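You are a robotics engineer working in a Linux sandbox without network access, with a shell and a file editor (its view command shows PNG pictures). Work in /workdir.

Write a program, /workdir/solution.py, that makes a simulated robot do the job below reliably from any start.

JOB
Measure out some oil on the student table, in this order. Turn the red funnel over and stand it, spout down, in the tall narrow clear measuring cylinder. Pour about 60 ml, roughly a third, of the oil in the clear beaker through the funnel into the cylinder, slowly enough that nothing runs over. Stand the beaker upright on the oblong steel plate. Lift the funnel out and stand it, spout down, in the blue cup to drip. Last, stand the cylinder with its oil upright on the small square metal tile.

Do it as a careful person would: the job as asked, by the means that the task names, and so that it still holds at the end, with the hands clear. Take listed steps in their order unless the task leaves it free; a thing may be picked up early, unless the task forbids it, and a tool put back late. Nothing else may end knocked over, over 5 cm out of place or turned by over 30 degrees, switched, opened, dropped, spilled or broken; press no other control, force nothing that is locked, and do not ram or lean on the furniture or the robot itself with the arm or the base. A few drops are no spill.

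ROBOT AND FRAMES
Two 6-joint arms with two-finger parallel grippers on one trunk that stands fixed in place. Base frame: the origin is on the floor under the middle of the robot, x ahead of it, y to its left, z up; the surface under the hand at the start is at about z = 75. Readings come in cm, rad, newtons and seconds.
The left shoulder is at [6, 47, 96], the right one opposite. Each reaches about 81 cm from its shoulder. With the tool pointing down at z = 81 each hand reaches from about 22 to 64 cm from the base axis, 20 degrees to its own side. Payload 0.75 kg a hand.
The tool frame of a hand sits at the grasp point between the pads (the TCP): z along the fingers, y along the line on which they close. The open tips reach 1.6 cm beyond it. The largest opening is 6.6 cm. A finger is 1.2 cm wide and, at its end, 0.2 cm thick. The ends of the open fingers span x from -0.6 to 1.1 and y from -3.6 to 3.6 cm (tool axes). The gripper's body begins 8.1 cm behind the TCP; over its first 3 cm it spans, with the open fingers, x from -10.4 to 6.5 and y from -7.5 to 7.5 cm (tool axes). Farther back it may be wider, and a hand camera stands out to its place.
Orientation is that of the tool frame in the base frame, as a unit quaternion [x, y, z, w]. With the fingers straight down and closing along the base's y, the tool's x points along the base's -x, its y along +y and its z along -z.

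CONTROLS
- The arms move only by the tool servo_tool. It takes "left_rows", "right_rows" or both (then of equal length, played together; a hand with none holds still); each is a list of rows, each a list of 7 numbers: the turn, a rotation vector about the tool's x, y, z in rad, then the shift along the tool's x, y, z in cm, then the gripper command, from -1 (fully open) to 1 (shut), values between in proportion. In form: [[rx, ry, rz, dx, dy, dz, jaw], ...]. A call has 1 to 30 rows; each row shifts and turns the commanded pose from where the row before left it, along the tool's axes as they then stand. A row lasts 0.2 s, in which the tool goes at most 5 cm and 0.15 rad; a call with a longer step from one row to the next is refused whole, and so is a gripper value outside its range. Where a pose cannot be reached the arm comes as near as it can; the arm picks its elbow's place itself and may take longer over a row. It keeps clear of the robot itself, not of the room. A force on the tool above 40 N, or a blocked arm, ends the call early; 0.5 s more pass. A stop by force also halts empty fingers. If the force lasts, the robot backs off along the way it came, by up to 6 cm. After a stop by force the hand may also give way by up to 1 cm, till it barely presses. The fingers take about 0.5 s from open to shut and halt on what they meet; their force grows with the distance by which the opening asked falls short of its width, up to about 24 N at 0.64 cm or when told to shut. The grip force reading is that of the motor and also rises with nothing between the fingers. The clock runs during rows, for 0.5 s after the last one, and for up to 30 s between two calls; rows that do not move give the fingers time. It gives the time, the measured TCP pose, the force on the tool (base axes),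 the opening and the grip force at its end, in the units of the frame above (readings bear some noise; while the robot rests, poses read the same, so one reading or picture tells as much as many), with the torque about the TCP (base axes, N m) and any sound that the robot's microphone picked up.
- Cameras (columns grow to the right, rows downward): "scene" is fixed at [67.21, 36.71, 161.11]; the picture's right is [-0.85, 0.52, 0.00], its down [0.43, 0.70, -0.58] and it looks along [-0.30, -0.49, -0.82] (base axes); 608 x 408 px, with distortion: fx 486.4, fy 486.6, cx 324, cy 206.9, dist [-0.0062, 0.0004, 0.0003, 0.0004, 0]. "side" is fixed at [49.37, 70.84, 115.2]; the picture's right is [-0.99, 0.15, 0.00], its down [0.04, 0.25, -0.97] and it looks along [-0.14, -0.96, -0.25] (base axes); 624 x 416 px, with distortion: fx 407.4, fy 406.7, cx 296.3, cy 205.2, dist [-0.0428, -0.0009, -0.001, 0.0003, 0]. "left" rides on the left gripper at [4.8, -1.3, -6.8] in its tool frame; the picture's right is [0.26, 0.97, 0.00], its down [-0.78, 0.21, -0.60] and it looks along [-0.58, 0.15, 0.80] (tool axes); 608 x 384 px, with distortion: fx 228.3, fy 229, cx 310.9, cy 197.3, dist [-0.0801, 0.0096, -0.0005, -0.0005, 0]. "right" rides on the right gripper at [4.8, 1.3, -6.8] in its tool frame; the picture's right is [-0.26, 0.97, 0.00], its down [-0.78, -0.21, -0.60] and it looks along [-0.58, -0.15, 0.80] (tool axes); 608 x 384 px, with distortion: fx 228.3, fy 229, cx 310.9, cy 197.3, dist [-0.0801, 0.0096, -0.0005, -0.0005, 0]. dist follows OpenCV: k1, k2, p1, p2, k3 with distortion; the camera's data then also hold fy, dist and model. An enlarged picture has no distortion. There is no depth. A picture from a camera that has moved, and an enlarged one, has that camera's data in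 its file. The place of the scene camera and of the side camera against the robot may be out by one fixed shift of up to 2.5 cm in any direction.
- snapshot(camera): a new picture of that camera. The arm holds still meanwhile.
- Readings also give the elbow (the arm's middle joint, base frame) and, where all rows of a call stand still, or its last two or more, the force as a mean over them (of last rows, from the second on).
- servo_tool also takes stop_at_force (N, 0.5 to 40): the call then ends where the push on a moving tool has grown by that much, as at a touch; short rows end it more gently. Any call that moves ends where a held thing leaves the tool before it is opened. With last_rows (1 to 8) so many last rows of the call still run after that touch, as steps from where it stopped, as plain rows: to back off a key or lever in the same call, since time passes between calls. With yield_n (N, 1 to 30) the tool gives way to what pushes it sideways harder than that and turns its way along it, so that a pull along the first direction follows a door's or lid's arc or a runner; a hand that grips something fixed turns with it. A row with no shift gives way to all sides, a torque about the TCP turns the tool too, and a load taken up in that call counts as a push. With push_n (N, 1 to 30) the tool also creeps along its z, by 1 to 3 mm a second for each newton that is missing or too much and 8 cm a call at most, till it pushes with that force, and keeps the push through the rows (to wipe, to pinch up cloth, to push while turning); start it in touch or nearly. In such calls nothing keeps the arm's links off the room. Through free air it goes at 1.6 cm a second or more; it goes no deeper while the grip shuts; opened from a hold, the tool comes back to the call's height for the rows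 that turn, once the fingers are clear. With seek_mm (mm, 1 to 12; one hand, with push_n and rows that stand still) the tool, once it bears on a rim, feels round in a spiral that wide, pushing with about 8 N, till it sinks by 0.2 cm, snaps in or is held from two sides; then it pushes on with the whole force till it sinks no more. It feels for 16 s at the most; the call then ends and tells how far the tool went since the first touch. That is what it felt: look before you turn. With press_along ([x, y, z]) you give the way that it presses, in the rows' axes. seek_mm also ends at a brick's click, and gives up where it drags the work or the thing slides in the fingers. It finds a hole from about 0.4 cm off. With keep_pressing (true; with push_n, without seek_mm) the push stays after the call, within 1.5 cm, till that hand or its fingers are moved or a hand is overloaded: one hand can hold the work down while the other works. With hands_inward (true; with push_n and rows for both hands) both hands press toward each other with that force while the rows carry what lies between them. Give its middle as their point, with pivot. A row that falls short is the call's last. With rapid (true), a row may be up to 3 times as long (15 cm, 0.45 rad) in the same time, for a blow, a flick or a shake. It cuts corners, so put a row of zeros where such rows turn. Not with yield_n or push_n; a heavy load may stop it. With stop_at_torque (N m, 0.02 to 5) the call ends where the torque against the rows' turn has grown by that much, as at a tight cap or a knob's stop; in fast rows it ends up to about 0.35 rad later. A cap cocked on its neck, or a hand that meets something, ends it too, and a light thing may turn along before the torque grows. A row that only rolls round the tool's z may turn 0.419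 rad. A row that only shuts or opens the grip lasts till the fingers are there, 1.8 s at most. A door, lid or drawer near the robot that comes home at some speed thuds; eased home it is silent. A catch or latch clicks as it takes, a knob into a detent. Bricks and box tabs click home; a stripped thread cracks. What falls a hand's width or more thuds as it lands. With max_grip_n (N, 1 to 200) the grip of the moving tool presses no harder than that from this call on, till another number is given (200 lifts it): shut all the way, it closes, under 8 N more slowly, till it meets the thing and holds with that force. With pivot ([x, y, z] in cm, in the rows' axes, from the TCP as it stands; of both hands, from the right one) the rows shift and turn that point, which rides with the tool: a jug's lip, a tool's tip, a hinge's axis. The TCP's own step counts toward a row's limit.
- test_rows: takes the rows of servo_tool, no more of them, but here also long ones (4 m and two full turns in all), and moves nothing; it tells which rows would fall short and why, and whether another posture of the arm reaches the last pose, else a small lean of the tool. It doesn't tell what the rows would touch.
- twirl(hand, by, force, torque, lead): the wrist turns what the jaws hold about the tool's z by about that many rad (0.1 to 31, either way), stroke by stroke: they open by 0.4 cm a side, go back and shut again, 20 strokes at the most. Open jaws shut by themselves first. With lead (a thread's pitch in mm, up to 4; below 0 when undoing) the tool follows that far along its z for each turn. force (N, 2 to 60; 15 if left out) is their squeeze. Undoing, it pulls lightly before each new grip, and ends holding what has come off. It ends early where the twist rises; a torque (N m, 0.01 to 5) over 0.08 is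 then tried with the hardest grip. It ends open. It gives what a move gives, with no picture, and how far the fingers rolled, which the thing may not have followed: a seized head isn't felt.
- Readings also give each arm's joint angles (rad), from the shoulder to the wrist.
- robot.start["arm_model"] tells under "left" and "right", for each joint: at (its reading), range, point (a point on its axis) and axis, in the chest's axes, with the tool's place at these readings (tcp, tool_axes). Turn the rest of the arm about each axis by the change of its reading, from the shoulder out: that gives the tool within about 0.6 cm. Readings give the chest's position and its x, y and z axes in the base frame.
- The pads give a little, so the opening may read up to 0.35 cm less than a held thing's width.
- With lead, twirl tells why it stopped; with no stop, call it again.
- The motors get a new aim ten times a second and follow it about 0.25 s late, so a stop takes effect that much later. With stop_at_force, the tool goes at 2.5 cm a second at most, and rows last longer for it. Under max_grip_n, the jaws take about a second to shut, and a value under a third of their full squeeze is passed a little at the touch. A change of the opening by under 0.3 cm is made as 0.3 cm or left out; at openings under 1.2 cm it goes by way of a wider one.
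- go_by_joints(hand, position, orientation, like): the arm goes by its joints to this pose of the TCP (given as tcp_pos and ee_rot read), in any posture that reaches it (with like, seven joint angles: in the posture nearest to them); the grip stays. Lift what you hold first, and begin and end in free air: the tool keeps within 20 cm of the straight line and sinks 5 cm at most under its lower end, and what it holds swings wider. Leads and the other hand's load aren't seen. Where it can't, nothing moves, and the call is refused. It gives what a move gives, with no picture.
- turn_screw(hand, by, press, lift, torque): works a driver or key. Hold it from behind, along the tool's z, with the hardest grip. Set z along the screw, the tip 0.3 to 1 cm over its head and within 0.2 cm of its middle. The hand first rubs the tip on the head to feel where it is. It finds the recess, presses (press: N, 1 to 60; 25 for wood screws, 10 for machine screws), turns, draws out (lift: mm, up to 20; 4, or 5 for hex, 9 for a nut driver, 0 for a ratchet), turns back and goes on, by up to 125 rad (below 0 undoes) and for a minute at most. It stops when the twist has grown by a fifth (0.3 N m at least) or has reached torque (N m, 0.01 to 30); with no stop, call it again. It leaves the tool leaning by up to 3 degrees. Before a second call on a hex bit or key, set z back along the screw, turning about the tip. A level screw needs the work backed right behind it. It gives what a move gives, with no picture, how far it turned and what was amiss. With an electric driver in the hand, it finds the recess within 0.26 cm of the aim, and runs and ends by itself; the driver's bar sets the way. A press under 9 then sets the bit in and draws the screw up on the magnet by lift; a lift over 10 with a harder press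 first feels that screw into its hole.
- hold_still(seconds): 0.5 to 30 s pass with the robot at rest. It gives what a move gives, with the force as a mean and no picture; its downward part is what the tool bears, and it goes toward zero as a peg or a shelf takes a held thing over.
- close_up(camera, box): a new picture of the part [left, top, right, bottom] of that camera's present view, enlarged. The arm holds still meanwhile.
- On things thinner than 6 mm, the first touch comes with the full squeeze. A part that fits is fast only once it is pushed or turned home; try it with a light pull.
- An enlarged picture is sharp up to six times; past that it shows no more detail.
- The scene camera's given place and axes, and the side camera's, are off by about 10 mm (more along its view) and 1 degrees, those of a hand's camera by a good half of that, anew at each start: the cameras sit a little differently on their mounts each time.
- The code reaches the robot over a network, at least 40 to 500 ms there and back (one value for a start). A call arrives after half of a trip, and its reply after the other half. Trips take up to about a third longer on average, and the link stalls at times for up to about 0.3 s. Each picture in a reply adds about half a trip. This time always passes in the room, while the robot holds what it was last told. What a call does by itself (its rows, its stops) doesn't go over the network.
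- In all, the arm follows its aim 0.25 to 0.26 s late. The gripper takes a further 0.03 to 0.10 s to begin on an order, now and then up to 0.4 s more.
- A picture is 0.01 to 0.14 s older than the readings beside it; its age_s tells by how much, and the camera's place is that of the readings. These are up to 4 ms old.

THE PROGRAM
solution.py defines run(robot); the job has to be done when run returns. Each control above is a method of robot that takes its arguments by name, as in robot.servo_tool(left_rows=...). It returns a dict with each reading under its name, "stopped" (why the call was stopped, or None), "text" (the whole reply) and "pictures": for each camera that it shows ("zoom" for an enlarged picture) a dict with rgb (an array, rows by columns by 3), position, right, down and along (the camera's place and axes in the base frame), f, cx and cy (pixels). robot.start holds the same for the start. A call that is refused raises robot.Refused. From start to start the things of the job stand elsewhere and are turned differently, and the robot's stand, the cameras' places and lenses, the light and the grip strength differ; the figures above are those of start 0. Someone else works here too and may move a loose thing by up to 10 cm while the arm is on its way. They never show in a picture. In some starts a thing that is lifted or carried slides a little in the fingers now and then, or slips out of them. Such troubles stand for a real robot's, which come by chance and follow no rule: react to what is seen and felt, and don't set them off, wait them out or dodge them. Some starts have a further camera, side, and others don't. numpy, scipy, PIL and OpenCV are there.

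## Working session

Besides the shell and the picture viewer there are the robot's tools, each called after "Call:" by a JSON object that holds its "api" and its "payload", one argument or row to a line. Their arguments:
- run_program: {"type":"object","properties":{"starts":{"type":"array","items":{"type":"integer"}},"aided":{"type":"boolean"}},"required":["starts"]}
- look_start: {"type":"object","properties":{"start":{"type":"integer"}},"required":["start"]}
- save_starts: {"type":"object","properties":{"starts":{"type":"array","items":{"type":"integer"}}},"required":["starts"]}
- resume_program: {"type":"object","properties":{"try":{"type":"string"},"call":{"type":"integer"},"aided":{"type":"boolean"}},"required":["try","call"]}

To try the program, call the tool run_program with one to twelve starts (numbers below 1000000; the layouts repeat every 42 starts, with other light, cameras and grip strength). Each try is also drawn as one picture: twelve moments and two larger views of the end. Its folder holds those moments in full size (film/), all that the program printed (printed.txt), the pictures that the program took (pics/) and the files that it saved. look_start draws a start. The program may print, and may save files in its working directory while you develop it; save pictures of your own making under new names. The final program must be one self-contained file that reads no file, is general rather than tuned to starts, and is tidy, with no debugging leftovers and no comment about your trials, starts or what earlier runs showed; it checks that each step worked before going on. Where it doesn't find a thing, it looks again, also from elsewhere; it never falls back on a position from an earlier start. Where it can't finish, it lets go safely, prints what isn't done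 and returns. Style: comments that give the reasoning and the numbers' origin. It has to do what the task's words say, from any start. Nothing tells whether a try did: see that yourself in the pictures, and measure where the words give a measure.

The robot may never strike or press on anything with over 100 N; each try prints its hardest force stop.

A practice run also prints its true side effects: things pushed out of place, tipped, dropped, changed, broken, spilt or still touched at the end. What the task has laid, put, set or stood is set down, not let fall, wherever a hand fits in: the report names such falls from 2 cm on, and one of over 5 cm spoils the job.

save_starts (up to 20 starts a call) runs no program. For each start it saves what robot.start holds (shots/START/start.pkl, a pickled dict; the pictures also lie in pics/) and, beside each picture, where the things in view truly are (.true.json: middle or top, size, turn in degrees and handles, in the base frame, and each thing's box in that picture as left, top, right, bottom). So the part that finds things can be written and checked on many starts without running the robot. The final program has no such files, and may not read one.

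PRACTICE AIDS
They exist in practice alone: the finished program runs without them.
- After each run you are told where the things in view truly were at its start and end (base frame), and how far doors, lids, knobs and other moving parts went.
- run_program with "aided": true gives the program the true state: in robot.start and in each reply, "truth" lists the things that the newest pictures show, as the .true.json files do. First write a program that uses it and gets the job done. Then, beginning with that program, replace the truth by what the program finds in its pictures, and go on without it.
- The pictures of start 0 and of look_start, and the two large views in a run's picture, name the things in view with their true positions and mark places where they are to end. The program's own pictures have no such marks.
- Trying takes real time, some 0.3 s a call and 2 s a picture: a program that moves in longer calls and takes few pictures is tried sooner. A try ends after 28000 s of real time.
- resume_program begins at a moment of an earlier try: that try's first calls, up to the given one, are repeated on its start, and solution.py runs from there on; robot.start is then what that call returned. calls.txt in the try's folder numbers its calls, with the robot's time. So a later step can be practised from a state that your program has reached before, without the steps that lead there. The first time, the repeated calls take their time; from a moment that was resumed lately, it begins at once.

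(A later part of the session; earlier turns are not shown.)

```bash
cd /workdir; cat src/p6_job.py
```

```text
# ---------------------------------------------------------------------------
# Moving and looking with both arms
# ---------------------------------------------------------------------------

# Hand poses high over the table (x, y toward the hand's side, z, heading, dip) that together show all of it.
OVERLOOKS = [(27, 12, 112, -0.1, 1.25), (48, 27, 110, -1.25, 1.1), (33, 28, 111, -0.7, 0.95)]
# The plainest things are fitted first: they fix the camera's pose for the faint ones.
PLAINEST_FIRST = ("cup", "funnel", "plate", "tile", "cylinder", "beaker")


def overlook(hand, x, y, z, heading, dip):
    return inverse(hand, shift(x, SIDE[hand] * y, z) @ aim(SIDE[hand] * heading, dip), 1)


class Workplace:
    """The two arms, and what their cameras have shown of the table."""

    def __init__(self, robot):
        self.robot = robot
        readings = dict(robot.start)
        self.arms = {hand: Arm(robot, hand, readings) for hand in HANDS}
        self.world = World({hand: invert(forward(hand, arm.q)) @ camera_pose(robot.start["pictures"][hand])
                            for hand, arm in self.arms.items()})
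        self.rechecked = set()    # things that were missed in passing, and then found where they had been
        self.first_places = []    # where the things stood at first
        self.rng = np.random.default_rng(0)
        self.whim = 0.0           # chance added to merits, so that a second try differs from the first
        self.sync()

    # -- moving --

    def sync(self):
        for hand, arm in self.arms.items():
            self.world.arm_at(hand, arm.q)

    def openings(self):
        return {hand: arm.opening for hand, arm in self.arms.items()}

    def free_hands(self):
        return [hand for hand in HANDS if hand not in self.world.holder.values()]

    def planner(self, hand):
        self.sync()
        return Planner(self.world, hand, self.arms[hand].goal, self.openings(), self.rng)

    def ranked(self, merits):
        """The indices of the choices that can be done at all, best first."""
        merits = merits + self.whim * self.rng.standard_normal(merits.shape)
        order = np.argsort(-merits, axis=None)[:np.isfinite(merits).sum()][:300]
        return list(zip(*np.unravel_index(order, merits.shape)))

    def follow(self, hand, path, pace, settle=None):
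        world, arm = self.world, self.arms[hand]
        glass = next((name for name in GLASSES if world.holder.get(name) == hand), None)
        opening = arm.opening

        def feel():
            # The glasses taper, so the opening tells when one has slid by more than a centimetre or two.
            if abs(arm.opening - opening) > 0.08:
                world.lost.add(glass)
                raise Trouble(f"the {glass} has slid in the fingers")
        arm.follow(path - world.offsets(hand), pace, glass and feel)
        if settle:
            arm.settle(settle)
        self.sync()

    def choose(self, hand, merits, postures):
        """The best choice whose first posture the arm has a way to, and that way, the other arm aside."""
        planner, tried = self.planner(hand), []
        for choice in self.ranked(merits):
            goal = postures[choice][0]
            if len(tried) < 6 and all(travel(goal, other) > 0.6 for other in tried):
                tried.append(goal)
                with contextlib.suppress(Trouble):
                    return choice, planner.way(goal, arms=False)
        raise Trouble(f"the {hand} arm has no way to get there")

    def go(self, hand, q):
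        self.follow(hand, self.planner(hand).way(q), 1.0)

    def go_near(self, hand, way, name, pace):
        """Goes along a way that ends near a thing, and sees before the last 15 cm that it and the load are in place."""
        planner = self.planner(hand)
        path = planner.way(way[-1], way[::10])
        places = planner.tool(path)[:, :3, 3]
        far = np.flatnonzero(length(places - places[-1]) > 15)
        if len(far) and far[-1] > 5:
            self.follow(hand, path[:far[-1]], pace)
            path = path[far[-1]:]
        self.confirm(HANDS, name, *self.world.holder)
        self.follow(hand, path, pace)

    def glide(self, hand, T, pace=0.3, settle=None):
        self.follow(hand, self.planner(hand).line(T), pace, settle)

    def grip(self, hand, opening, rows=3):
        self.arms[hand].grip(opening, rows)
        self.sync()

    def tool(self, hand):
        """The true pose that the tool is being held at."""
        planner = self.planner(hand)
        return planner.tool(planner.start)

    def marks(self, name, T=None):
        """A few points on a thing that a watching hand should see."""
        T = self.world.pose(name) if T is None else T
        if name in SLAB:
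            return apply(T, np.array(list(itertools.product((-1, 1), (-1, 1), (1,)))) * SLAB[name])
        return apply(T, np.vstack([ring(r, z, np.arange(4) * np.pi / 2)[0] for z, r in PROFILE[name][[0, -1]]]))

    def watch(self, hand, points, dips, postures=(), way=(), unlike=()):
        """Brings this hand to where it sees the points while the other comes that way and works in these postures.

        dips bounds how steeply it looks down, and unlike holds places that it has looked from already.
        """
        worker, planner = self.planner(OTHER[hand]), self.planner(hand)
        busy = worker.spheres(np.array([worker.start, *postures]), worker.opening).reshape(-1, 4)
        q, merits = planner.lookouts(points, busy, dips)
        for posture in way[::20]:  # 8 cm from the other's way, it will not force a detour
            gap = gap_between(planner.spheres(q, FULL_OPENING), worker.spheres(posture, FULL_OPENING))
            merits -= np.maximum(8 - gap, 0) / 3
        for place in unlike:
            merits -= np.maximum(25 - length(planner.tool(q)[:, :3, 3] - place), 0) / 3
        for posture in [q[index] for index in self.ranked(merits)[:3]] + [overlook(hand, *OVERLOOKS[-1])]:
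            try:
                path = planner.way(posture)
            except Trouble:
                continue
            return self.follow(hand, path, 1.0)
        raise Trouble(f"the {hand} hand finds no place to watch from")

    # -- looking --

    def view(self, hand, picture=None):
        if picture is None:
            picture = self.robot.snapshot(camera=hand)["pictures"][hand]
        return View(hand, picture, dict(self.world.q), self.openings(), self.world.mounts[hand])

    def look(self, *hands):
        """Takes a picture with each hand and learns from it; gives the things found and those clearly gone."""
        world, views = self.world, [self.view(hand) for hand in hands]
        fits = {name: world.sight(views, name)
                for name in sorted(PLAINEST_FIRST, key=world.holder.__contains__) if name not in world.lost}
        return ({name for name in fits if any(fit.good for fit in fits[name])},
                {name for name in fits if absent(fits[name])})

    def confirm(self, hands, *names):
        """Looks with these hands, and ends the present plan if a named thing is not in its place or any is gone."""
        world = self.world
        places = {name: world.place(name) for name in names}
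        found, missing = self.look(*hands)
        if (set(names) | missing) - found and len(hands) == 1:
            found |= self.look(OTHER[hands[0]])[0]
        # A held glass is often hard to make out, so it has to be plainly absent to count as gone.
        gone = (set(names) - set(world.holder) | missing - self.rechecked) - found
        world.lost |= gone
        if gone:
            raise Trouble(f"not seen in place: {', '.join(sorted(gone))}")
        for name in names:
            if length(world.place(name) - places[name]) > 2:  # ways keep only 3 cm from things
                raise Trouble(f"the {name} has moved")

    def track(self, views, names, least=0.55):
        """Fits these things in pictures taken before, where they are clearly seen."""
        for view in views:
            for hand in HANDS:
                self.world.arm_at(hand, view.q[hand])
            for name in names:
                fit = self.world.fit(view, name)
                if fit.good and fit.quality > least:
                    self.world.accept(fit)
                    if name == "funnel":
                        self.world.vote_on_tab(view)
        self.sync()

    def seat(self, support):
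        """The pose of a thing that stands on the middle of a slab, or of the funnel in a vessel."""
        T = at(self.world.place(support))
        return raised(T, SLAB[support][2]) if support in SLAB else raised(T, FUNNEL_REST[support]) @ turn(Y, np.pi)

    def locate(self, views, name, least=0.85):
        """Looks for a thing in these pictures, all over the table or, if it is held, all along the fingers.

        Support and matched share add up to over 1 on the thing itself, and stay under 0.8 on
        anything else; least is the sum that counts as finding it.
        """
        world, hand = self.world, self.world.holder.get(name)
        last = world.pose(name) if name in world.anchor else None
        known = [] if last is None else [last]
        if hand:
            options = world.held_candidates([view for view in views if view.hand != hand], name)
        else:
            world.anchor.pop(name, None)
            options = world.candidates(views, name)
            if name == "funnel":
                known += [self.seat(vessel) for vessel in FUNNEL_REST if vessel in world.anchor]
                options += world.candidates(views, name, fallen=True)
        options = [(world.support(views, name, T[None], 1.0, 1.0)[0], T) for T in known] + options

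        def start_at(T):
            if hand:
                world.put(name, invert(world.tool(hand)) @ T, 0.2 * LOOSE)
                world.holder[name] = hand
                world.loosen(name, 0.5 * world.sliding(name))
            else:
                world.put(name, T, 0.5 * (LOOSE if name == "funnel" else STANDING))

        def merit(option):
            start_at(option[1])
            fits = [fit for fit in (world.fit(view, name) for view in views) if fit.share > 0.3]
            return option[0] + sum(fit.matched for fit in fits) / (sum(fit.seen for fit in fits) + 30)
        merits = [merit(option) if option[0] > 0.1 else 0.0 for option in options]
        if max(merits) < least:
            world.anchor.pop(name, None)
            if last is not None:
                start_at(last)
            return
        start_at(options[np.argmax(merits)][1])
        if name == "funnel":
            world.tab_votes[:] = 0
        if name == "beaker" and last is None:
            world.gauge_beaker(views, 1.5)
        self.track(views, [name])
        world.lost.discard(name)
        if last is not None and length(world.place(name) - last[:3, 3]) < 1.5:
            self.rechecked.add(name)

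    def survey(self):
        """Finds the six things and the arms' errors from pictures taken high over the table."""
        world = self.world
        views = [self.view(hand, self.robot.start["pictures"][hand]) for hand in HANDS]
        for hand, arm in self.arms.items():
            for number, pose in enumerate(OVERLOOKS):
                if number == 0:
                    arm.jump(overlook(hand, *pose))
                else:
                    arm.follow(overlook(hand, *pose)[None])
                self.sync()
                views.append(self.view(hand))
        self.track(views[:2], ["fingers"])
        # The funnel and the cup are plain to see in single pictures, and then tie the pictures together.
        for name in ("funnel", "cup"):
            found = [world.candidates([view], name)[0] for view in views]
            places = np.array([T[:3, 3] for _, T in found])
            supports = np.array([max(support, 0.01) for support, _ in found])
            agreeing = (length(places[:, None] - places) < 8) * supports ** 3  # 6 degrees at 70 cm are about 8 cm
            weights = agreeing[agreeing.sum(1).argmax()]
            world.put(name, at(weights @ places / weights.sum()), STANDING * [4, 4, 1, 1, 1, 0.01])
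        self.track(views + views, ["funnel", "cup"], 0.7)
        for name in PLAINEST_FIRST:
            if name in world.anchor and world.support(views, name, world.pose(name)[None], 1.0, 1.0)[0] > 0.4:
                world.lost.discard(name)
            else:
                self.locate(views, name)
        self.first_places = [world.place(name) for name in THINGS if name not in world.lost]

    def find_lost(self, views, least):
        world = self.world
        standing = [name for name in PLAINEST_FIRST if name not in world.lost and name not in world.holder]
        self.track(views, standing)
        world.lost |= {name for name in standing if absent([world.fit(view, name) for view in views])}
        for name in ("cup", "plate", "tile", "cylinder", "funnel", "beaker"):  # each after what it may stand on
            if name in world.lost:
                self.locate(views, name, least)

    def look_around(self):
        """Looks for the lost things from where the hands are, and then from new places around where they last were."""
        world = self.world
        self.find_lost([self.view(hand) for hand in HANDS], 1.05)  # two pictures mislead more easily than four
        if not world.lost:
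            return

        def whereabouts(name):
            if name in world.holder:
                return self.marks(name, raised(world.pose(name), -3))
            # A thing is moved by 10 cm at the most.  For one never seen, the hands look at the middle of their reach.
            centre = world.place(name) * [1, 1, 0] if name in world.anchor else [48, 4, 0]
            return ring(10.0, TABLE + 4, np.arange(6) * np.pi / 3)[0] + centre
        points, views = np.vstack([whereabouts(name) for name in sorted(world.lost)]), []
        for hand in self.free_hands():
            places = []
            for _ in range(4 // len(self.free_hands())):
                self.watch(hand, points, (0.65, 1.0), unlike=places)
                places.append(self.tool(hand)[:3, 3])
                views.append(self.view(hand))
        self.find_lost(views, 0.85)
        if world.lost:
            raise Trouble(f"not found: {', '.join(sorted(world.lost))}")
```

```bash
cd /workdir; cat src/p7_job.py
```

```text
# ---------------------------------------------------------------------------
# The job
# ---------------------------------------------------------------------------

HOVER = 7.0  # how far back from a grip the hand stops to look
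# How far a thing is raised to come free: the funnel's spout reaches 8.6 cm down into the cup.
LIFT = {"funnel": 10.0, "beaker": 4.5, "cylinder": 4.5}
WANTED = 60.0  # ml
LEVEL_BIAS = 0.07  # gauged against known volumes, the oil's level reads this much too low (1 ml)
POUR_TILTS = np.radians([0, 16, 32, 46, 58, 70])


class Job(Workplace):
    def __init__(self, robot):
        super().__init__(robot)
        self.grips = dict.fromkeys(HANDS, BY_WAIST)  # the kind of grip that each hand last went for
        self.tries = collections.Counter()           # how often each step has been begun
        self.poured = 0.0
        self.pouring_over = False

    # -- rating picks and places, by (wrist bend, grip, heading) --

    def rate_picks(self, planner, name, grips):
        T = planner.things[name] @ HEADINGS @ grips.poses[:, None]
        merit, q = planner.rate(np.stack([grips.backed(T, HOVER), grips.backed(T, 3.0), T, raised(T, LIFT[name] / 2),
                                          raised(T, LIFT[name])], -3), opening=grips.opening, target=name)
        if grips is BY_RIM:
            merit[..., self.near_tab(bearing(HEADINGS[:, :3, 0]))] = -np.inf
        return merit - grips.penalties[:, None] - 0.2 * np.nan_to_num(travel(q[..., 0, :], planner.start)), q

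    def near_tab(self, angles):
        """Whether a pinch at these angles about the funnel's axis would come within 3 cm of its tab."""
        return np.abs(wrap(angles[:, None] - self.world.tab_places())).min(1) < 0.6

    def rate_places(self, hand, name, grips, goal, poses=None):
        """Rates setting a thing down at goal and drawing back; poses stand in for the grips' own."""
        planner = self.planner(hand)
        planner.things[name] = goal
        T = goal @ HEADINGS @ (grips.poses if poses is None else poses)[:, None]
        return planner.rate(np.stack([raised(T, LIFT[name]), raised(T, LIFT[name] / 2), T, grips.backed(T, 3.0),
                                      grips.backed(T, HOVER)], -3), opening=grips.opening, target=name)

    def rate_held_place(self, name, goal):
        hand = self.world.holder[name]
        merit, q = self.rate_places(hand, name, self.grips[hand], goal, invert(self.world.in_hand(name))[None])
        return merit - 0.7 * np.nan_to_num(travel(q[..., 0, :], self.planner(hand).start)), q

    # -- picking and placing --

    def pick(self, name, grips, outlook):
        """Lifts a thing.  outlook(hand) gives, for each grip, the merit of what is to follow with it."""
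        hands = self.free_hands()
        rated = [self.rate_picks(self.planner(hand), name, grips) for hand in hands]
        merits = np.array([merit + np.reshape(outlook(hand), (-1, 1)) for hand, (merit, _) in zip(hands, rated)])
        choices = self.ranked(merits)
        if not choices:
            raise Trouble(f"no hand can get at the {name}")
        which = choices[0][0]
        hand, q = hands[which], rated[which][1]
        (bend, grip, heading), way = self.choose(hand, merits[which], q)
        self.watch(OTHER[hand], self.marks(name), (0.5, 0.9), q[bend, grip, heading, :3], way)
        self.grip(hand, grips.opening)
        self.go_near(hand, way, name, 1.0)
        self.close_in(hand, name, grips, HEADINGS[heading] @ grips.poses[grip])
        self.glide(hand, raised(self.tool(hand), LIFT[name]), 0.2)
        self.check_hold(name)

    def close_in(self, hand, name, grips, grip):
        """Brings the fingers onto a thing in three steps, aiming anew from a picture before each, and shuts them."""
        world = self.world
        self.grips[hand] = grips
        for back, within in ((4.7, 0.3), (2.4, 0.15)):
            self.confirm([hand], name)
            self.glide(hand, grips.backed(world.pose(name) @ grip, back), settle=within)
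        if name == "beaker":  # from this near its oil's height shows well
            world.gauge_beaker([self.view(hand)], 0.6)
        self.look(hand)
        self.glide(hand, world.pose(name) @ grip, 0.12)
        self.grip(hand, 0.0, 5)
        if not self.holds(hand):
            if name not in world.holder:
                world.lost.add(name)
            raise Trouble(f"the {name} is not between the fingers")
        world.hand_over(name, hand)
        world.loosen(name, 0.2 * LOOSE)  # the pads draw it into line
        self.rechecked.discard(name)

    def holds(self, hand):
        least, most = self.grips[hand].widths
        return least < self.arms[hand].opening < most

    def check_hold(self, name, *others):
        """Sees where a thing, which may slide or drop, now sits in the fingers, and that others are in place."""
        hand = self.world.holder[name]
        if not self.holds(hand):
            raise Trouble(f"the {name} has slipped out")
        self.confirm([hand, OTHER[hand]], *others)

    def set_down(self, name, support=None, spot=None):
        """Carries a held thing over its support, or a spot on the table, and sets it down there."""
        world = self.world
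        hand = world.holder[name]
        supports = [support] if support else []

        def goal():
            return self.seat(support) if support else spot
        merits, q = self.rate_held_place(name, goal())
        choice, way = self.choose(hand, merits, q)
        heading = HEADINGS[choice[2]]

        def tool_at(height):
            return raised(goal() @ heading @ invert(world.in_hand(name)), height)
        marks = np.vstack([self.marks(name, goal()), *map(self.marks, supports)])
        self.watch(OTHER[hand], marks, (0.4, 0.75), q[choice][:3], way)
        self.go_near(hand, way, support or name, 0.7)
        self.check_hold(name, *supports)
        self.glide(hand, tool_at(LIFT[name]), settle=0.3)
        self.glide(hand, tool_at(1.5), settle=0.15)
        self.check_hold(name)
        # Heights are known to about 2 mm: a glass is pressed that far home, the funnel settles by itself.
        self.glide(hand, tool_at(0.2 if name == "funnel" else -0.2), 0.08)
        self.let_go(name, goal() @ heading)

    def let_go(self, name, T):
        """Opens on a thing that stands at T, and sees it stay there as the fingers draw back."""
        world = self.world
        hand = world.holder[name]
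        grips, pose = self.grips[hand], self.tool(hand)
        self.grip(hand, grips.opening, 5)
        world.put(name, T, 0.2 * LOOSE if name == "funnel" else 0.3 * STANDING)
        if grips is BY_FOOT:
            # The open fingers barely clear the beaker.  If it comes along, it is slid back, and they go lower.
            for sink in (0.3, 0.7, 1.1):
                self.glide(hand, raised(pose, -sink), 0.1)
                self.glide(hand, raised(grips.backed(pose, 2.4), -sink), 0.1)
                if name in self.look(OTHER[hand], hand)[0] and length(world.place(name) - T[:3, 3]) < 1.3:
                    break
                world.put(name, T, 0.3 * STANDING)
            else:
                self.glide(hand, grips.backed(pose, 3.0), 0.1)
        self.glide(hand, grips.backed(pose, HOVER), 0.2)
        self.confirm([OTHER[hand]], name)
        self.grip(hand, FULL_OPENING)

    def move(self, name, grips, support=None, spot=None):
        """Stands a glass on a slab or at a spot."""
        if name not in self.world.holder:
            goal = self.seat(support) if support else spot
            self.pick(name, grips, lambda hand: self.rate_places(hand, name, grips, goal)[0].max((0, 2)))
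        self.set_down(name, support, spot)

    def free_spots(self, name):
        """Places on the bare table among the things of the job, where nothing else lies, nearest first."""
        world = self.world
        spots = np.array([[x, y, TABLE] for x in range(28, 60, 2) for y in range(-14, 30, 2)], float)
        things = [other for other in world.anchor if other not in world.holder]
        hull = cv2.convexHull(np.float32(self.first_places + [world.place(other) for other in things])[:, :2].copy())
        room = np.min([distance_to(other, apply(invert(world.pose(other)), spots)) - (2 if other in SLAB else 6)
                       for other in things if other != name], 0)
        inside = np.array([cv2.pointPolygonTest(hull, tuple(spot[:2]), True) for spot in spots])
        spots = spots[(room > PROFILE[name][0, 1]) & (inside > -3)]
        return at(spots[np.argsort(length(spots - world.place(name)))])

    # -- the funnel --

    def funnel_into(self, vessel):
        """Stands the funnel spout down in a vessel, from wherever and however it lies now."""
        world = self.world

        def seats(hand):
            # A hand that cannot reach the vessel can still pass the funnel on, at a cost.
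            return np.maximum(self.rate_places(hand, "funnel", BY_RIM, self.seat(vessel))[0].max((0, 2)), -8)
        if "funnel" not in world.holder:
            if any(self.ranked(self.rate_picks(self.planner(hand), "funnel", BY_RIM)[0]) for hand in HANDS):
                self.pick("funnel", BY_RIM, seats)
            else:
                # On its mouth it offers only the spout, but fingers on the spout cannot enter the
                # vessel, so the other hand will take it over by the rim.
                self.pick("funnel", BY_SPOUT, lambda hand: seats(OTHER[hand]).max())
        for _ in range(2):
            giver = world.holder["funnel"]
            if self.grips[giver] is BY_SPOUT or not self.ranked(self.rate_held_place("funnel", self.seat(vessel))[0]):
                self.pass_funnel(giver, seats(OTHER[giver]))
        self.set_down("funnel", vessel)

    def pass_funnel(self, giver, outlook):
        """The other hand takes the funnel over by its rim, in the air; outlook holds a merit for each grip."""
        world, taker, rng, count = self.world, OTHER[giver], self.rng, 5000
        give, take, grips = self.planner(giver), self.planner(taker), self.grips[giver]
        take.things.pop("funnel")
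        # The funnel is shown mouth up, leaning toward the taker, in the space between the two arms.
        places = rng.uniform([27, -8, 108], [45, 12, 122], (count, 3)) * [1, SIDE[taker], 1]
        toward = bearing(SHOULDER[taker] - places) + rng.uniform(-0.8, 0.8, count)
        lean, spin = rng.uniform(0, 0.9 if grips is BY_SPOUT else 0.3, count), rng.uniform(-np.pi, np.pi, count)
        shown = at(places) @ turn(Z, toward) @ turn(Y, lean) @ turn(X, np.pi) @ turn(Z, spin)
        held = shown @ invert(world.in_hand("funnel"))
        merit_a, qa = give.rate(np.stack([held, grips.backed(held, HOVER)], 1), opening=grips.opening)
        around, which = rng.uniform(-0.9, 0.9, count), rng.integers(len(BY_RIM.poses), size=count)
        pinch = turn(Z, around - spin) @ BY_RIM.poses[which]
        taken = shown @ pinch
        merit_b, qb = take.rate(np.stack([BY_RIM.backed(taken, HOVER), taken], 1), opening=BY_RIM.opening)
        merit_a -= 0.4 * np.nan_to_num(travel(qa[..., 0, :], give.start))
        merit_b -= 0.4 * np.nan_to_num(travel(qb[..., 0, :], take.start))
        qa, qb = qa[merit_a.argmax(0), np.arange(count)], qb[merit_b.argmax(0), np.arange(count)]
        merits = merit_a.max(0) + merit_b.max(0) + (outlook - BY_RIM.penalties)[which]
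        merits -= 3 * np.abs(np.sin(lean) * np.sin(around))  # its weight should not twist the pinch
        merits[self.near_tab(around - spin)] = -np.inf
        for best, in self.ranked(merits):
            if gap_between(give.spheres(qa[best, 0], grips.opening), take.spheres(qb[best, 1], BY_RIM.opening)) > 3:
                break
        else:
            raise Trouble("no way to hand the funnel over")
        self.watch(taker, apply(shown[best], surface_spheres("funnel")[::5, :3]), (0.0, 0.6), [qa[best, 0]])
        self.go(giver, qa[best, 0])
        self.check_hold("funnel")
        self.grip(taker, BY_RIM.opening)
        slid = at(world.place("funnel") - shown[best, :3, 3]) @ shown[best] @ invert(world.pose("funnel"))
        if length(world.place("funnel") - places[best]) > 3 or length(to_six(slid)[3:]) > 0.25:
            raise Trouble("the funnel has slid in the fingers")
        self.go(taker, qb[best, 0])
        self.close_in(taker, "funnel", BY_RIM, pinch[best])
        self.draw_back(giver)
        self.check_hold("funnel")

    def draw_back(self, hand):
        """Opens a hand and takes it back along the way it came."""
        grips = self.grips[hand]
        self.grip(hand, grips.opening)
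        self.glide(hand, grips.backed(self.tool(hand), HOVER))
        self.grip(hand, FULL_OPENING)

    # -- pouring --

    @staticmethod
    def pour_poses(mouth, heading, tilts):
        """Beaker poses that pour along heading (a turn about z) into the funnel whose mouth is at that place."""
        # Slow oil runs back 2 to 3 cm along the glass, so the lip is held only 1 cm short of the
        # axis; and as low as lets the wall, with a finger under it, pass over the rim.
        height = np.minimum(9 * np.cos(tilts), 4.8 / np.tan(np.maximum(tilts, 0.01))) + 2.4
        return at(mouth) @ heading @ shift(-1.0, 0, height) @ turn(Y, tilts) @ shift(-radius("beaker", 9.0), 0, -9.0)

    def rate_pours(self, hand, poses, cylinder):
        """Merits (bend, grip, twist, heading), postures and twists of pouring into a cylinder with that pose."""
        planner = self.planner(hand)
        funnel = raised(cylinder, FUNNEL_REST["cylinder"]) @ turn(Y, np.pi)
        if not self.rests("funnel", "cylinder"):
            planner.things.update(cylinder=cylinder, funnel=funnel)
        planner.things.pop("beaker", None)
        angles = np.radians([-120, -90, -60, -30, 30, 60, 90, 120])
        beaker, twists = self.pour_poses(funnel[:3, 3], HEADINGS[:, None], POUR_TILTS), turn(Z, angles)
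        merit, q = planner.rate(beaker @ (twists @ poses[:, None])[:, :, None, None], opening=6.3)
        gap = planner.gap_to_things(moved_spheres(beaker, surface_spheres("beaker")), ["funnel"]).min(1)
        merit[..., gap < 0.8] = -np.inf
        # Poured by rolling the hand, the oil's weight cannot swing the beaker about the pads.
        return merit - 1.5 * np.abs(np.cos(angles))[:, None], q, twists

    def pouring_hand(self):
        """The hand that has both the beaker and the plate nearer."""
        places = np.array([self.world.place("beaker"), self.world.place("plate")])
        return min(HANDS, key=lambda hand: length(places - SHOULDER[hand]).max())

    def ease_of_pour(self, place):
        """The merit of pouring into the cylinder if it stands at that place."""
        return self.rate_pours(self.pouring_hand(), BY_FOOT.poses[::2], at(place))[0].max()

    def bring_cylinder_near(self):
        """Stands the cylinder nearer if the hand that serves the beaker and the plate cannot pour into it with ease."""
        place = self.world.place("cylinder")
        held, ease = "cylinder" in self.world.holder, self.ease_of_pour(place)
        if ease > -4.5 and not held:  # below that merit the joints have little room left for corrections
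            return
        # Pouring is easy up to 64 cm from the shoulder.
        shoulder = SHOULDER[self.pouring_hand()]
        spots = [T for T in self.free_spots("cylinder") if length((T[:3, 3] - shoulder)[:2]) < 64][:24:2]
        merits = [self.ease_of_pour(T[:3, 3]) - 0.1 * length(T[:3, 3] - place) for T in spots]
        if spots and (held or max(merits) > ease + 0.5):
            self.move("cylinder", BY_WAIST, spot=spots[np.argmax(merits)])

    def pour(self):
        """Takes the beaker over the funnel, with the other hand where it sees the cylinder from the side, and pours."""
        world = self.world
        cylinder = at(world.place("cylinder"))
        if "beaker" not in world.holder:
            if np.isinf(self.ease_of_pour(world.place("cylinder"))):
                return self.funnel_into("cup")  # out of the way, so that the cylinder can be brought back within reach
            self.pick("beaker", BY_FOOT, lambda hand: self.rate_pours(hand, BY_FOOT.poses, cylinder)[0].max((0, 2, 3))
                      + self.rate_places(hand, "beaker", BY_FOOT, self.seat("plate"))[0].max((0, 2)))
        hand = world.holder["beaker"]
        grip = invert(world.in_hand("beaker"))
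        if grip[2, 3] > 4.5:  # it has slid: a finger that near the lip would get into the stream
            return self.put_away()
        facing = turn(Z, -bearing(grip[:3, 2]))
        merits, q, twists = self.rate_pours(hand, (facing @ grip)[None], cylinder)
        choice, way = self.choose(hand, merits - 0.5 * np.nan_to_num(travel(q[..., 0, :], self.planner(hand).start)), q)
        spin, heading = twists[choice[2]] @ facing, HEADINGS[choice[3]]
        foot = self.marks("cylinder")[:4]
        gauge = np.vstack([foot, foot + 7 * UP])
        beaker = self.marks("beaker", self.pour_poses(world.place("funnel"), heading, 0.0))
        # What matters most to see is the oil's level, so its marks count twice.
        marks = np.vstack([gauge, gauge, self.marks("funnel")[:4], beaker[::2]])
        self.watch(OTHER[hand], marks, (0.25, 0.55), q[choice], way)
        self.go_near(hand, way, "funnel", 0.6)
        self.check_hold("beaker", "funnel", "cylinder")
        self.dose(hand, heading, spin)

    def dose(self, hand, heading, spin):
        """Tips the beaker step by step, while the other hand reads the oil's level in enlarged pictures."""
        world, other, tilt = self.world, OTHER[hand], 0.0

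        def tool_at(tilts):
            return self.pour_poses(world.place("funnel"), heading, tilts) @ spin @ invert(world.in_hand("beaker"))

        def tip(goal, pace):
            nonlocal tilt
            path = self.planner(hand).along(tool_at(np.linspace(tilt, goal, 2 + int(abs(goal - tilt) / 0.02))[1:]))
            tilt = goal
            self.follow(hand, path, pace)
        view, foot = self.view(other), self.marks("cylinder")[:4]
        corners = view.project(apply(invert(world.camera(view)), np.vstack([foot - 2 * UP, foot + 11 * UP])))
        box = np.append(np.maximum(corners.min(0) - 8, 0), np.minimum(corners.max(0) + 8, view.rgb.shape[1::-1]))

        def zoom():
            return self.view(other, self.robot.close_up(camera=other, box=box.astype(int).tolist())["pictures"]["zoom"])
        self.glide(hand, tool_at(0.0), settle=0.3)
        tip(0.4, 0.3)  # even a beaker 0.85 full holds its oil up to here
        before, known, earlier = zoom(), max(world.fill["cylinder"], FLOOR), self.poured
        world.sight([before], "cylinder")
        oil = np.interp(world.fill["beaker"], LEVELS, volumes("beaker")) + earlier

        def measure():
            self.robot.hold_still(seconds=4.0)  # the funnel drains
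            world.fill["cylinder"] = oil_level(world, before, zoom(), known)
            self.poured = np.interp(world.fill["cylinder"] + LEVEL_BIAS, LEVELS, volumes("cylinder"))
        try:
            # Should the level fail to show, what the tilted beaker can hold ends the pour, 20 ml late.
            least, calibrated = oil - WANTED - 20, False
            while self.poured < WANTED - 3 and beaker_holds(tilt) > max(least, 15) + 1:
                # No step can overshoot: it frees 30 ml at the most, and less than is still missing.
                left = max(beaker_holds(tilt) - min(30.0, 0.9 * (WANTED - self.poured)), least)
                tilts = np.linspace(1.45, 0.1, 136)
                tip(np.interp(left, beaker_holds(tilts), tilts), 0.1)
                for _ in range(5):
                    last = self.poured
                    measure()
                    if self.poured < last + 3 or self.poured > WANTED - 3:
                        break
                if self.poured > earlier + 8 and not calibrated:  # the first oil shows how far the tilt is off
                    least, calibrated = beaker_holds(tilt) + self.poured - WANTED - 20, True
            last = self.poured
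        finally:
            if self.holds(hand):
                self.glide(hand, tool_at(max(tilt - 0.2, 0.0)), 0.3)
                tilt = max(tilt - 0.2, 0.0)
                tip(0.0, 0.3)
                measure()
            world.fill["beaker"] = np.interp(oil - self.poured, volumes("beaker"), LEVELS)
        self.pouring_over = self.poured > last - 10  # else the reading that ended it was wrong
        world.gauge_beaker([self.view(hand)], 0.6)

    # -- the whole --

    def rests(self, name, support):
        """Whether the thing was last seen standing on the slab or in the vessel."""
        world = self.world
        if {name, support} & (world.lost | set(world.holder)):
            return False
        T, seat = world.pose(name), self.seat(support)
        return length(T[:3, 3] - seat[:3, 3]) < (1.4 if support in SLAB else 2.5) and T[2, 2] * seat[2, 2] > 0.9

    def set_up(self):
        if "funnel" not in self.world.holder:
            self.bring_cylinder_near()
        self.funnel_into("cylinder")

    def steps_left(self):
        """What is still to do, in its order: the words, the things it may have in hand, and what does it."""
        steps = [
            (self.pouring_over or self.rests("funnel", "cylinder"),
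             "stand the funnel in the cylinder", {"funnel", "cylinder"}, self.set_up),
            (self.pouring_over, "pour the oil", {"beaker"}, self.pour),
            (self.rests("beaker", "plate"),
             "stand the beaker on the plate", {"beaker"}, lambda: self.move("beaker", BY_FOOT, "plate")),
            (self.rests("funnel", "cup"), "stand the funnel in the cup", {"funnel"}, lambda: self.funnel_into("cup")),
            (self.rests("cylinder", "tile"),
             "stand the cylinder on the tile", {"cylinder"}, lambda: self.move("cylinder", BY_WAIST, "tile"))]
        return [step[1:] for step in steps if not step[0]]

    def next_step(self):
        words, things, action = self.steps_left()[0]
        self.whim = 0.4 * self.tries[words]
        self.tries[words] += 1
        # Every fourth try at a step begins from empty hands, since the grip may be what is amiss.
        if set(self.world.holder) - (things if self.tries[words] % 4 else set()):
            self.put_away()
        else:
            action()

    def recover(self):
        """After a trouble: notes what has dropped, draws empty hands back and finds what is lost."""
        world = self.world
        self.sync()
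        for name, hand in list(world.holder.items()):
            if not self.holds(hand):
                world.hand_over(name, None)
                world.lost.add(name)
        for hand in self.free_hands():
            planner = self.planner(hand)
            if planner.gap(planner.start) < 1.5:
                self.attempt(lambda: self.draw_back(hand))
            self.grip(hand, FULL_OPENING)
        if world.lost:
            self.look_around()
        for name in world.holder:
            self.check_hold(name)

    def stand_clear(self):
        """Takes the empty hands up and away, and looks the table over from there."""
        for hand in self.free_hands():
            self.go(hand, overlook(hand, *OVERLOOKS[-1]))
        self.confirm(HANDS)

    def put_away(self):
        """Lets go of whatever is held, at the handiest place where it can stand."""
        world = self.world
        for name, hand in list(world.holder.items()):
            if self.grips[hand] is BY_RIM:
                goals = [(vessel, self.seat(vessel)) for vessel in FUNNEL_REST if vessel not in world.lost]
            else:
                goals = [(None, spot) for spot in self.free_spots(name)[::2]]
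            choices = self.ranked(np.array([self.rate_held_place(name, goal)[0].max()
                                            - 0.2 * length(goal[:3, 3] - world.place(name)) for _, goal in goals]))
            if not choices:
                raise Trouble(f"no place to put the {name} down")
            self.set_down(name, *goals[choices[0][0]])

    def attempt(self, action):
        """Tells whether the action went through."""
        try:
            action()
            return True
        except (Trouble, self.robot.Refused) as trouble:
            print(f"Trouble: {trouble}")
            return False

    def insist(self, action):
        """Tells whether the action went through within four tries, each a little different."""
        for self.whim in (0.0, 0.6, 1.2, 1.8):
            if self.attempt(action):
                return True
        return False

    def work(self):
        """Does the steps in turn, after a trouble from how things stand then; tells whether it got through."""
        calm = self.attempt(self.survey) and not self.world.lost
        for _ in range(20):  # five steps and the last look, with room for over a dozen troubles
            if not (calm or self.insist(self.recover)):
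                break
            if self.steps_left():
                calm = self.attempt(self.next_step)
            else:
                calm = self.attempt(self.stand_clear)
                if calm and not self.steps_left():
                    return True
        return False

    def run(self):
        if not self.work():
            self.insist(self.put_away)
            self.insist(self.stand_clear)
        left = [words for words, _, _ in self.steps_left()]
        if self.pouring_over and abs(self.poured - WANTED) > 10:
            left.append(f"measure out {WANTED:.0f} ml")
        print(f"Poured about {self.poured:.0f} ml.", "Not done: " + "; ".join(left) + "." if left else "All is done.")


def run(robot):
    Job(robot).run()
```

```bash
cd /workdir; sed -n 95,245p src/p4_vision.py
```

```text
        total = np.zeros(pixels.shape[:-1], np.float32)
        tints = tints.reshape(-1, tints.shape[-1])[0]
        for tint in np.unique(tints):
            of = tints == tint
            field = self.edge_field(tint, rung(blur, 1.5))
            total[..., of] = np.sum(sample(field, pixels[..., of, :]) * normals[..., of, :], -1)
        return total

    def nearest_edges(self, pixels, normals, tints, reach, scale):
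        """Offsets along the normals to the best edge within reach (in scale pixels), and whether there is one."""
        steps, normals = np.arange(-reach - 1, reach + 1.01, 0.5), scale * normals
        lines = pixels[:, None] + steps[:, None] * normals[:, None]
        aside = np.stack([normals[:, 1], -normals[:, 0]], -1)[:, None]
        slope = np.zeros(lines.shape)
        for tint in np.unique(tints):
            of = tints == tint
            gradient = self.gradient(tint, rung(scale, 1.4))
            slope[of] = np.mean([sample(gradient, (lines + k * aside)[of]) for k in (-1.5, 0, 1.5)], 0)
        across = np.sum(slope * normals[:, None], -1) / scale
        before, here, after = across[:, :-2], across[:, 1:-1], across[:, 2:]
        # An edge is a peak of the slope that runs within 35 degrees of the outline.
        peak = (here >= before) & (here > after) & (here > 0.35) & (here > 0.82 * length(slope[:, 1:-1]))
        merit = peak * np.sqrt(np.abs(here)) * np.exp(-0.5 * (steps[1:-1] / reach) ** 2)
        best = np.arange(len(pixels)), merit.argmax(1)
        bend = np.minimum(before[best] - 2 * here[best] + after[best], -1e-9)
        return steps[1:-1][best[1]] + np.clip(0.25 * (before[best] - after[best]) / bend, -0.5, 0.5), peak[best]


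class Fit:
    """The pose of one thing in one picture, from a guess T (camera frame) with the covariance spread."""

    def __init__(self, view, name, fill, T, spread, in_sight):
        self.view, self.name, self.fill, self.guess, self.in_sight = view, name, fill, T, in_sight
        self.change, self.spread = np.zeros(6), spread
        self.seen = self.matched = 0
        self.share = 0.0  # of the outline, the part in sight
        if self.place():
            self.search(spread)
            self.refine(spread)

    @property
    def quality(self):
        """Of the outline in sight, the part that lies on edges."""
        return self.matched / (self.seen + 4)

    @property
    def good(self):
        """On the thing the quality is about 0.8; on bare wood or another thing it stays under 0.5."""
        return self.share > 0.25 and self.quality > 0.5

    def place(self):
        """Lays the outline at the present estimate; False if too little of it is in sight."""
        T = self.guess @ to_pose(self.change)
        points, directions, tints, shown = outline(self.name, invert(T)[:3, 3], self.fill)
        pixels, normals = self.view.trace(T, points, directions)
        seen, shown = self.in_sight(T, points, shown)
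        seen &= self.view.inside(pixels)
        self.seen, self.share = int(seen.sum()), seen.sum() / max(shown.sum(), 1)
        points, self.pixels, self.normals, self.tints = points[seen], pixels[seen], normals[seen], tints[seen]
        if self.seen < 12:
            return False
        nudged = self.guess @ to_pose(self.change + 1e-4 * np.eye(6))
        self.motion = np.moveaxis(self.view.project(apply(nudged, points)) - self.pixels, 0, -1) / 1e-4
        self.across = np.einsum("ni,nij->nj", self.normals, self.motion)
        # The pale wood outshines the edge of a glass, which is seen about 0.7 pixels too far in.
        self.pixels += 0.7 * self.normals * (self.tints == TINT["glass"])[:, None]
        # The shapes are true to about 0.7 mm; seen from near that is more than a pixel.
        self.tolerance = max(1.0, 0.07 * self.view.focal[0] / np.median(apply(T, points)[:, 2]))
        if self.name in GLASSES:  # their edges are soft and double
            self.tolerance *= 1.4
        return True

    def search(self, prior):
        """Tries poses all over the guess's spread on blurred edges, narrowing down round by round."""
        draws = np.random.default_rng(0).standard_normal((1500, 6))
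        draws[0] = 0
        spread, stiffness = prior, np.linalg.inv(prior)
        for _ in range(4):
            scatter = np.sqrt(np.mean(np.sum(self.across @ spread * self.across, 1)))
            if scatter < self.tolerance:
                return
            blur = max(1.0, scatter / 6)
            steps = 1.3 * draws @ np.linalg.cholesky(spread).T
            pixels = self.pixels + np.einsum("nij,kj->kni", self.motion, steps)
            changes = self.change + steps
            score = self.view.support(pixels, self.normals, self.tints, blur).clip(-0.3, 1).mean(1)
            self.change = changes[np.argmax(score - 0.008 * np.sum(changes @ stiffness * changes, 1))]
            spread = np.linalg.inv(np.linalg.inv(spread) + self.across.T @ self.across / (self.seen * blur ** 2))
            if not self.place():
                return

    def refine(self, prior):
        """Draws the outline onto the nearest edges by robust least squares."""
        stiffness = np.linalg.inv(prior)
        for reach in (4.0, 3.0, 2.0, 2.0):
            if not self.place():
                self.matched = 0
                return
            offsets, found = self.view.nearest_edges(self.pixels, self.normals, self.tints, reach, self.tolerance)
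            offsets = offsets * self.tolerance
            step = np.zeros(6)
            for _ in range(3):
                misses = (offsets - self.across @ step) / self.tolerance
                # Neighbouring points share their errors, so six of them count as one of half a tolerance.
                weights = found / (1 + (3 * misses / reach) ** 2) / (6 * (0.5 * self.tolerance) ** 2)
                self.spread = np.linalg.inv(stiffness + self.across.T * weights @ self.across)
                step = self.spread @ (self.across.T @ (weights * offsets) - stiffness @ self.change)
            self.change = self.change + step
        self.hits = found & (np.abs(offsets - self.across @ step) < 1.3 * self.tolerance)
        self.matched = int(self.hits.sum())


def absent(fits):
    """Whether these fits show that a thing has gone: none finds it, and one has its place in plain sight."""
    return not any(fit.good for fit in fits) and any(fit.share > 0.6 and fit.quality < 0.35 for fit in fits)


# A doubt about a thing's pose is a matrix whose rows are the ways it may be off, as in to_pose.
# These are for 1 cm of doubt about its place: if it stands upright on a level top, and if it is free.
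STANDING = np.diag([1.0, 1.0, 0.03, 0.003, 0.003, 0.15])
LOOSE = np.diag([1.0, 1.0, 1.0, 0.16, 0.16, 0.01])
SURE = np.zeros((6, 6))


class World:
    """What is known of the arms' errors and of where the things are, as one Kalman filter.

    The hands truly lie up to 6 degrees from where they are read.  Steady offsets of the joints and
    of the arm's foot explain that to about 2 mm; the rest ("slack") changes with the posture.  Every
    outline that is fitted improves these together with the camera mounts and the things' poses.
    """

    # Standard deviations (rad, cm) that add up to the stated errors of the fingertips and the cameras.
    SLACK = np.array([0.002, 0.003, 0.003, 0.005, 0.005, 0.005])
    DOUBT = {"joints": [0.012, 0.012, 0.015, 0.045, 0.045, 0.045], "slack": SLACK, "foot": [0.5, 0.5, 0.4],
             "mount": [0.4, 0.4, 0.7, 0.008, 0.008, 0.008]}

    TAB_ANGLES = np.radians(np.arange(0, 360, 7.5))

    def __init__(self, mounts):
        self.mounts = mounts
        self.index, doubts = {}, []
        for key, doubt in [((hand, part), doubt) for hand in HANDS for part, doubt in self.DOUBT.items()] \
                + [(name, np.ones(6)) for name in THINGS]:
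            self.index[key] = np.arange(len(doubts), len(doubts) + len(doubt))
            doubts.extend(doubt)
        self.x, self.P = np.zeros(len(doubts)), np.diag(np.square(doubts))
        self.q = {}        # the joint readings that the slack belongs to
        self.anchor = {}   # each thing's pose in the base frame or its holder's, which x then changes
        self.holder = {}
        self.lost = set(THINGS)  # things that have to be looked for
```

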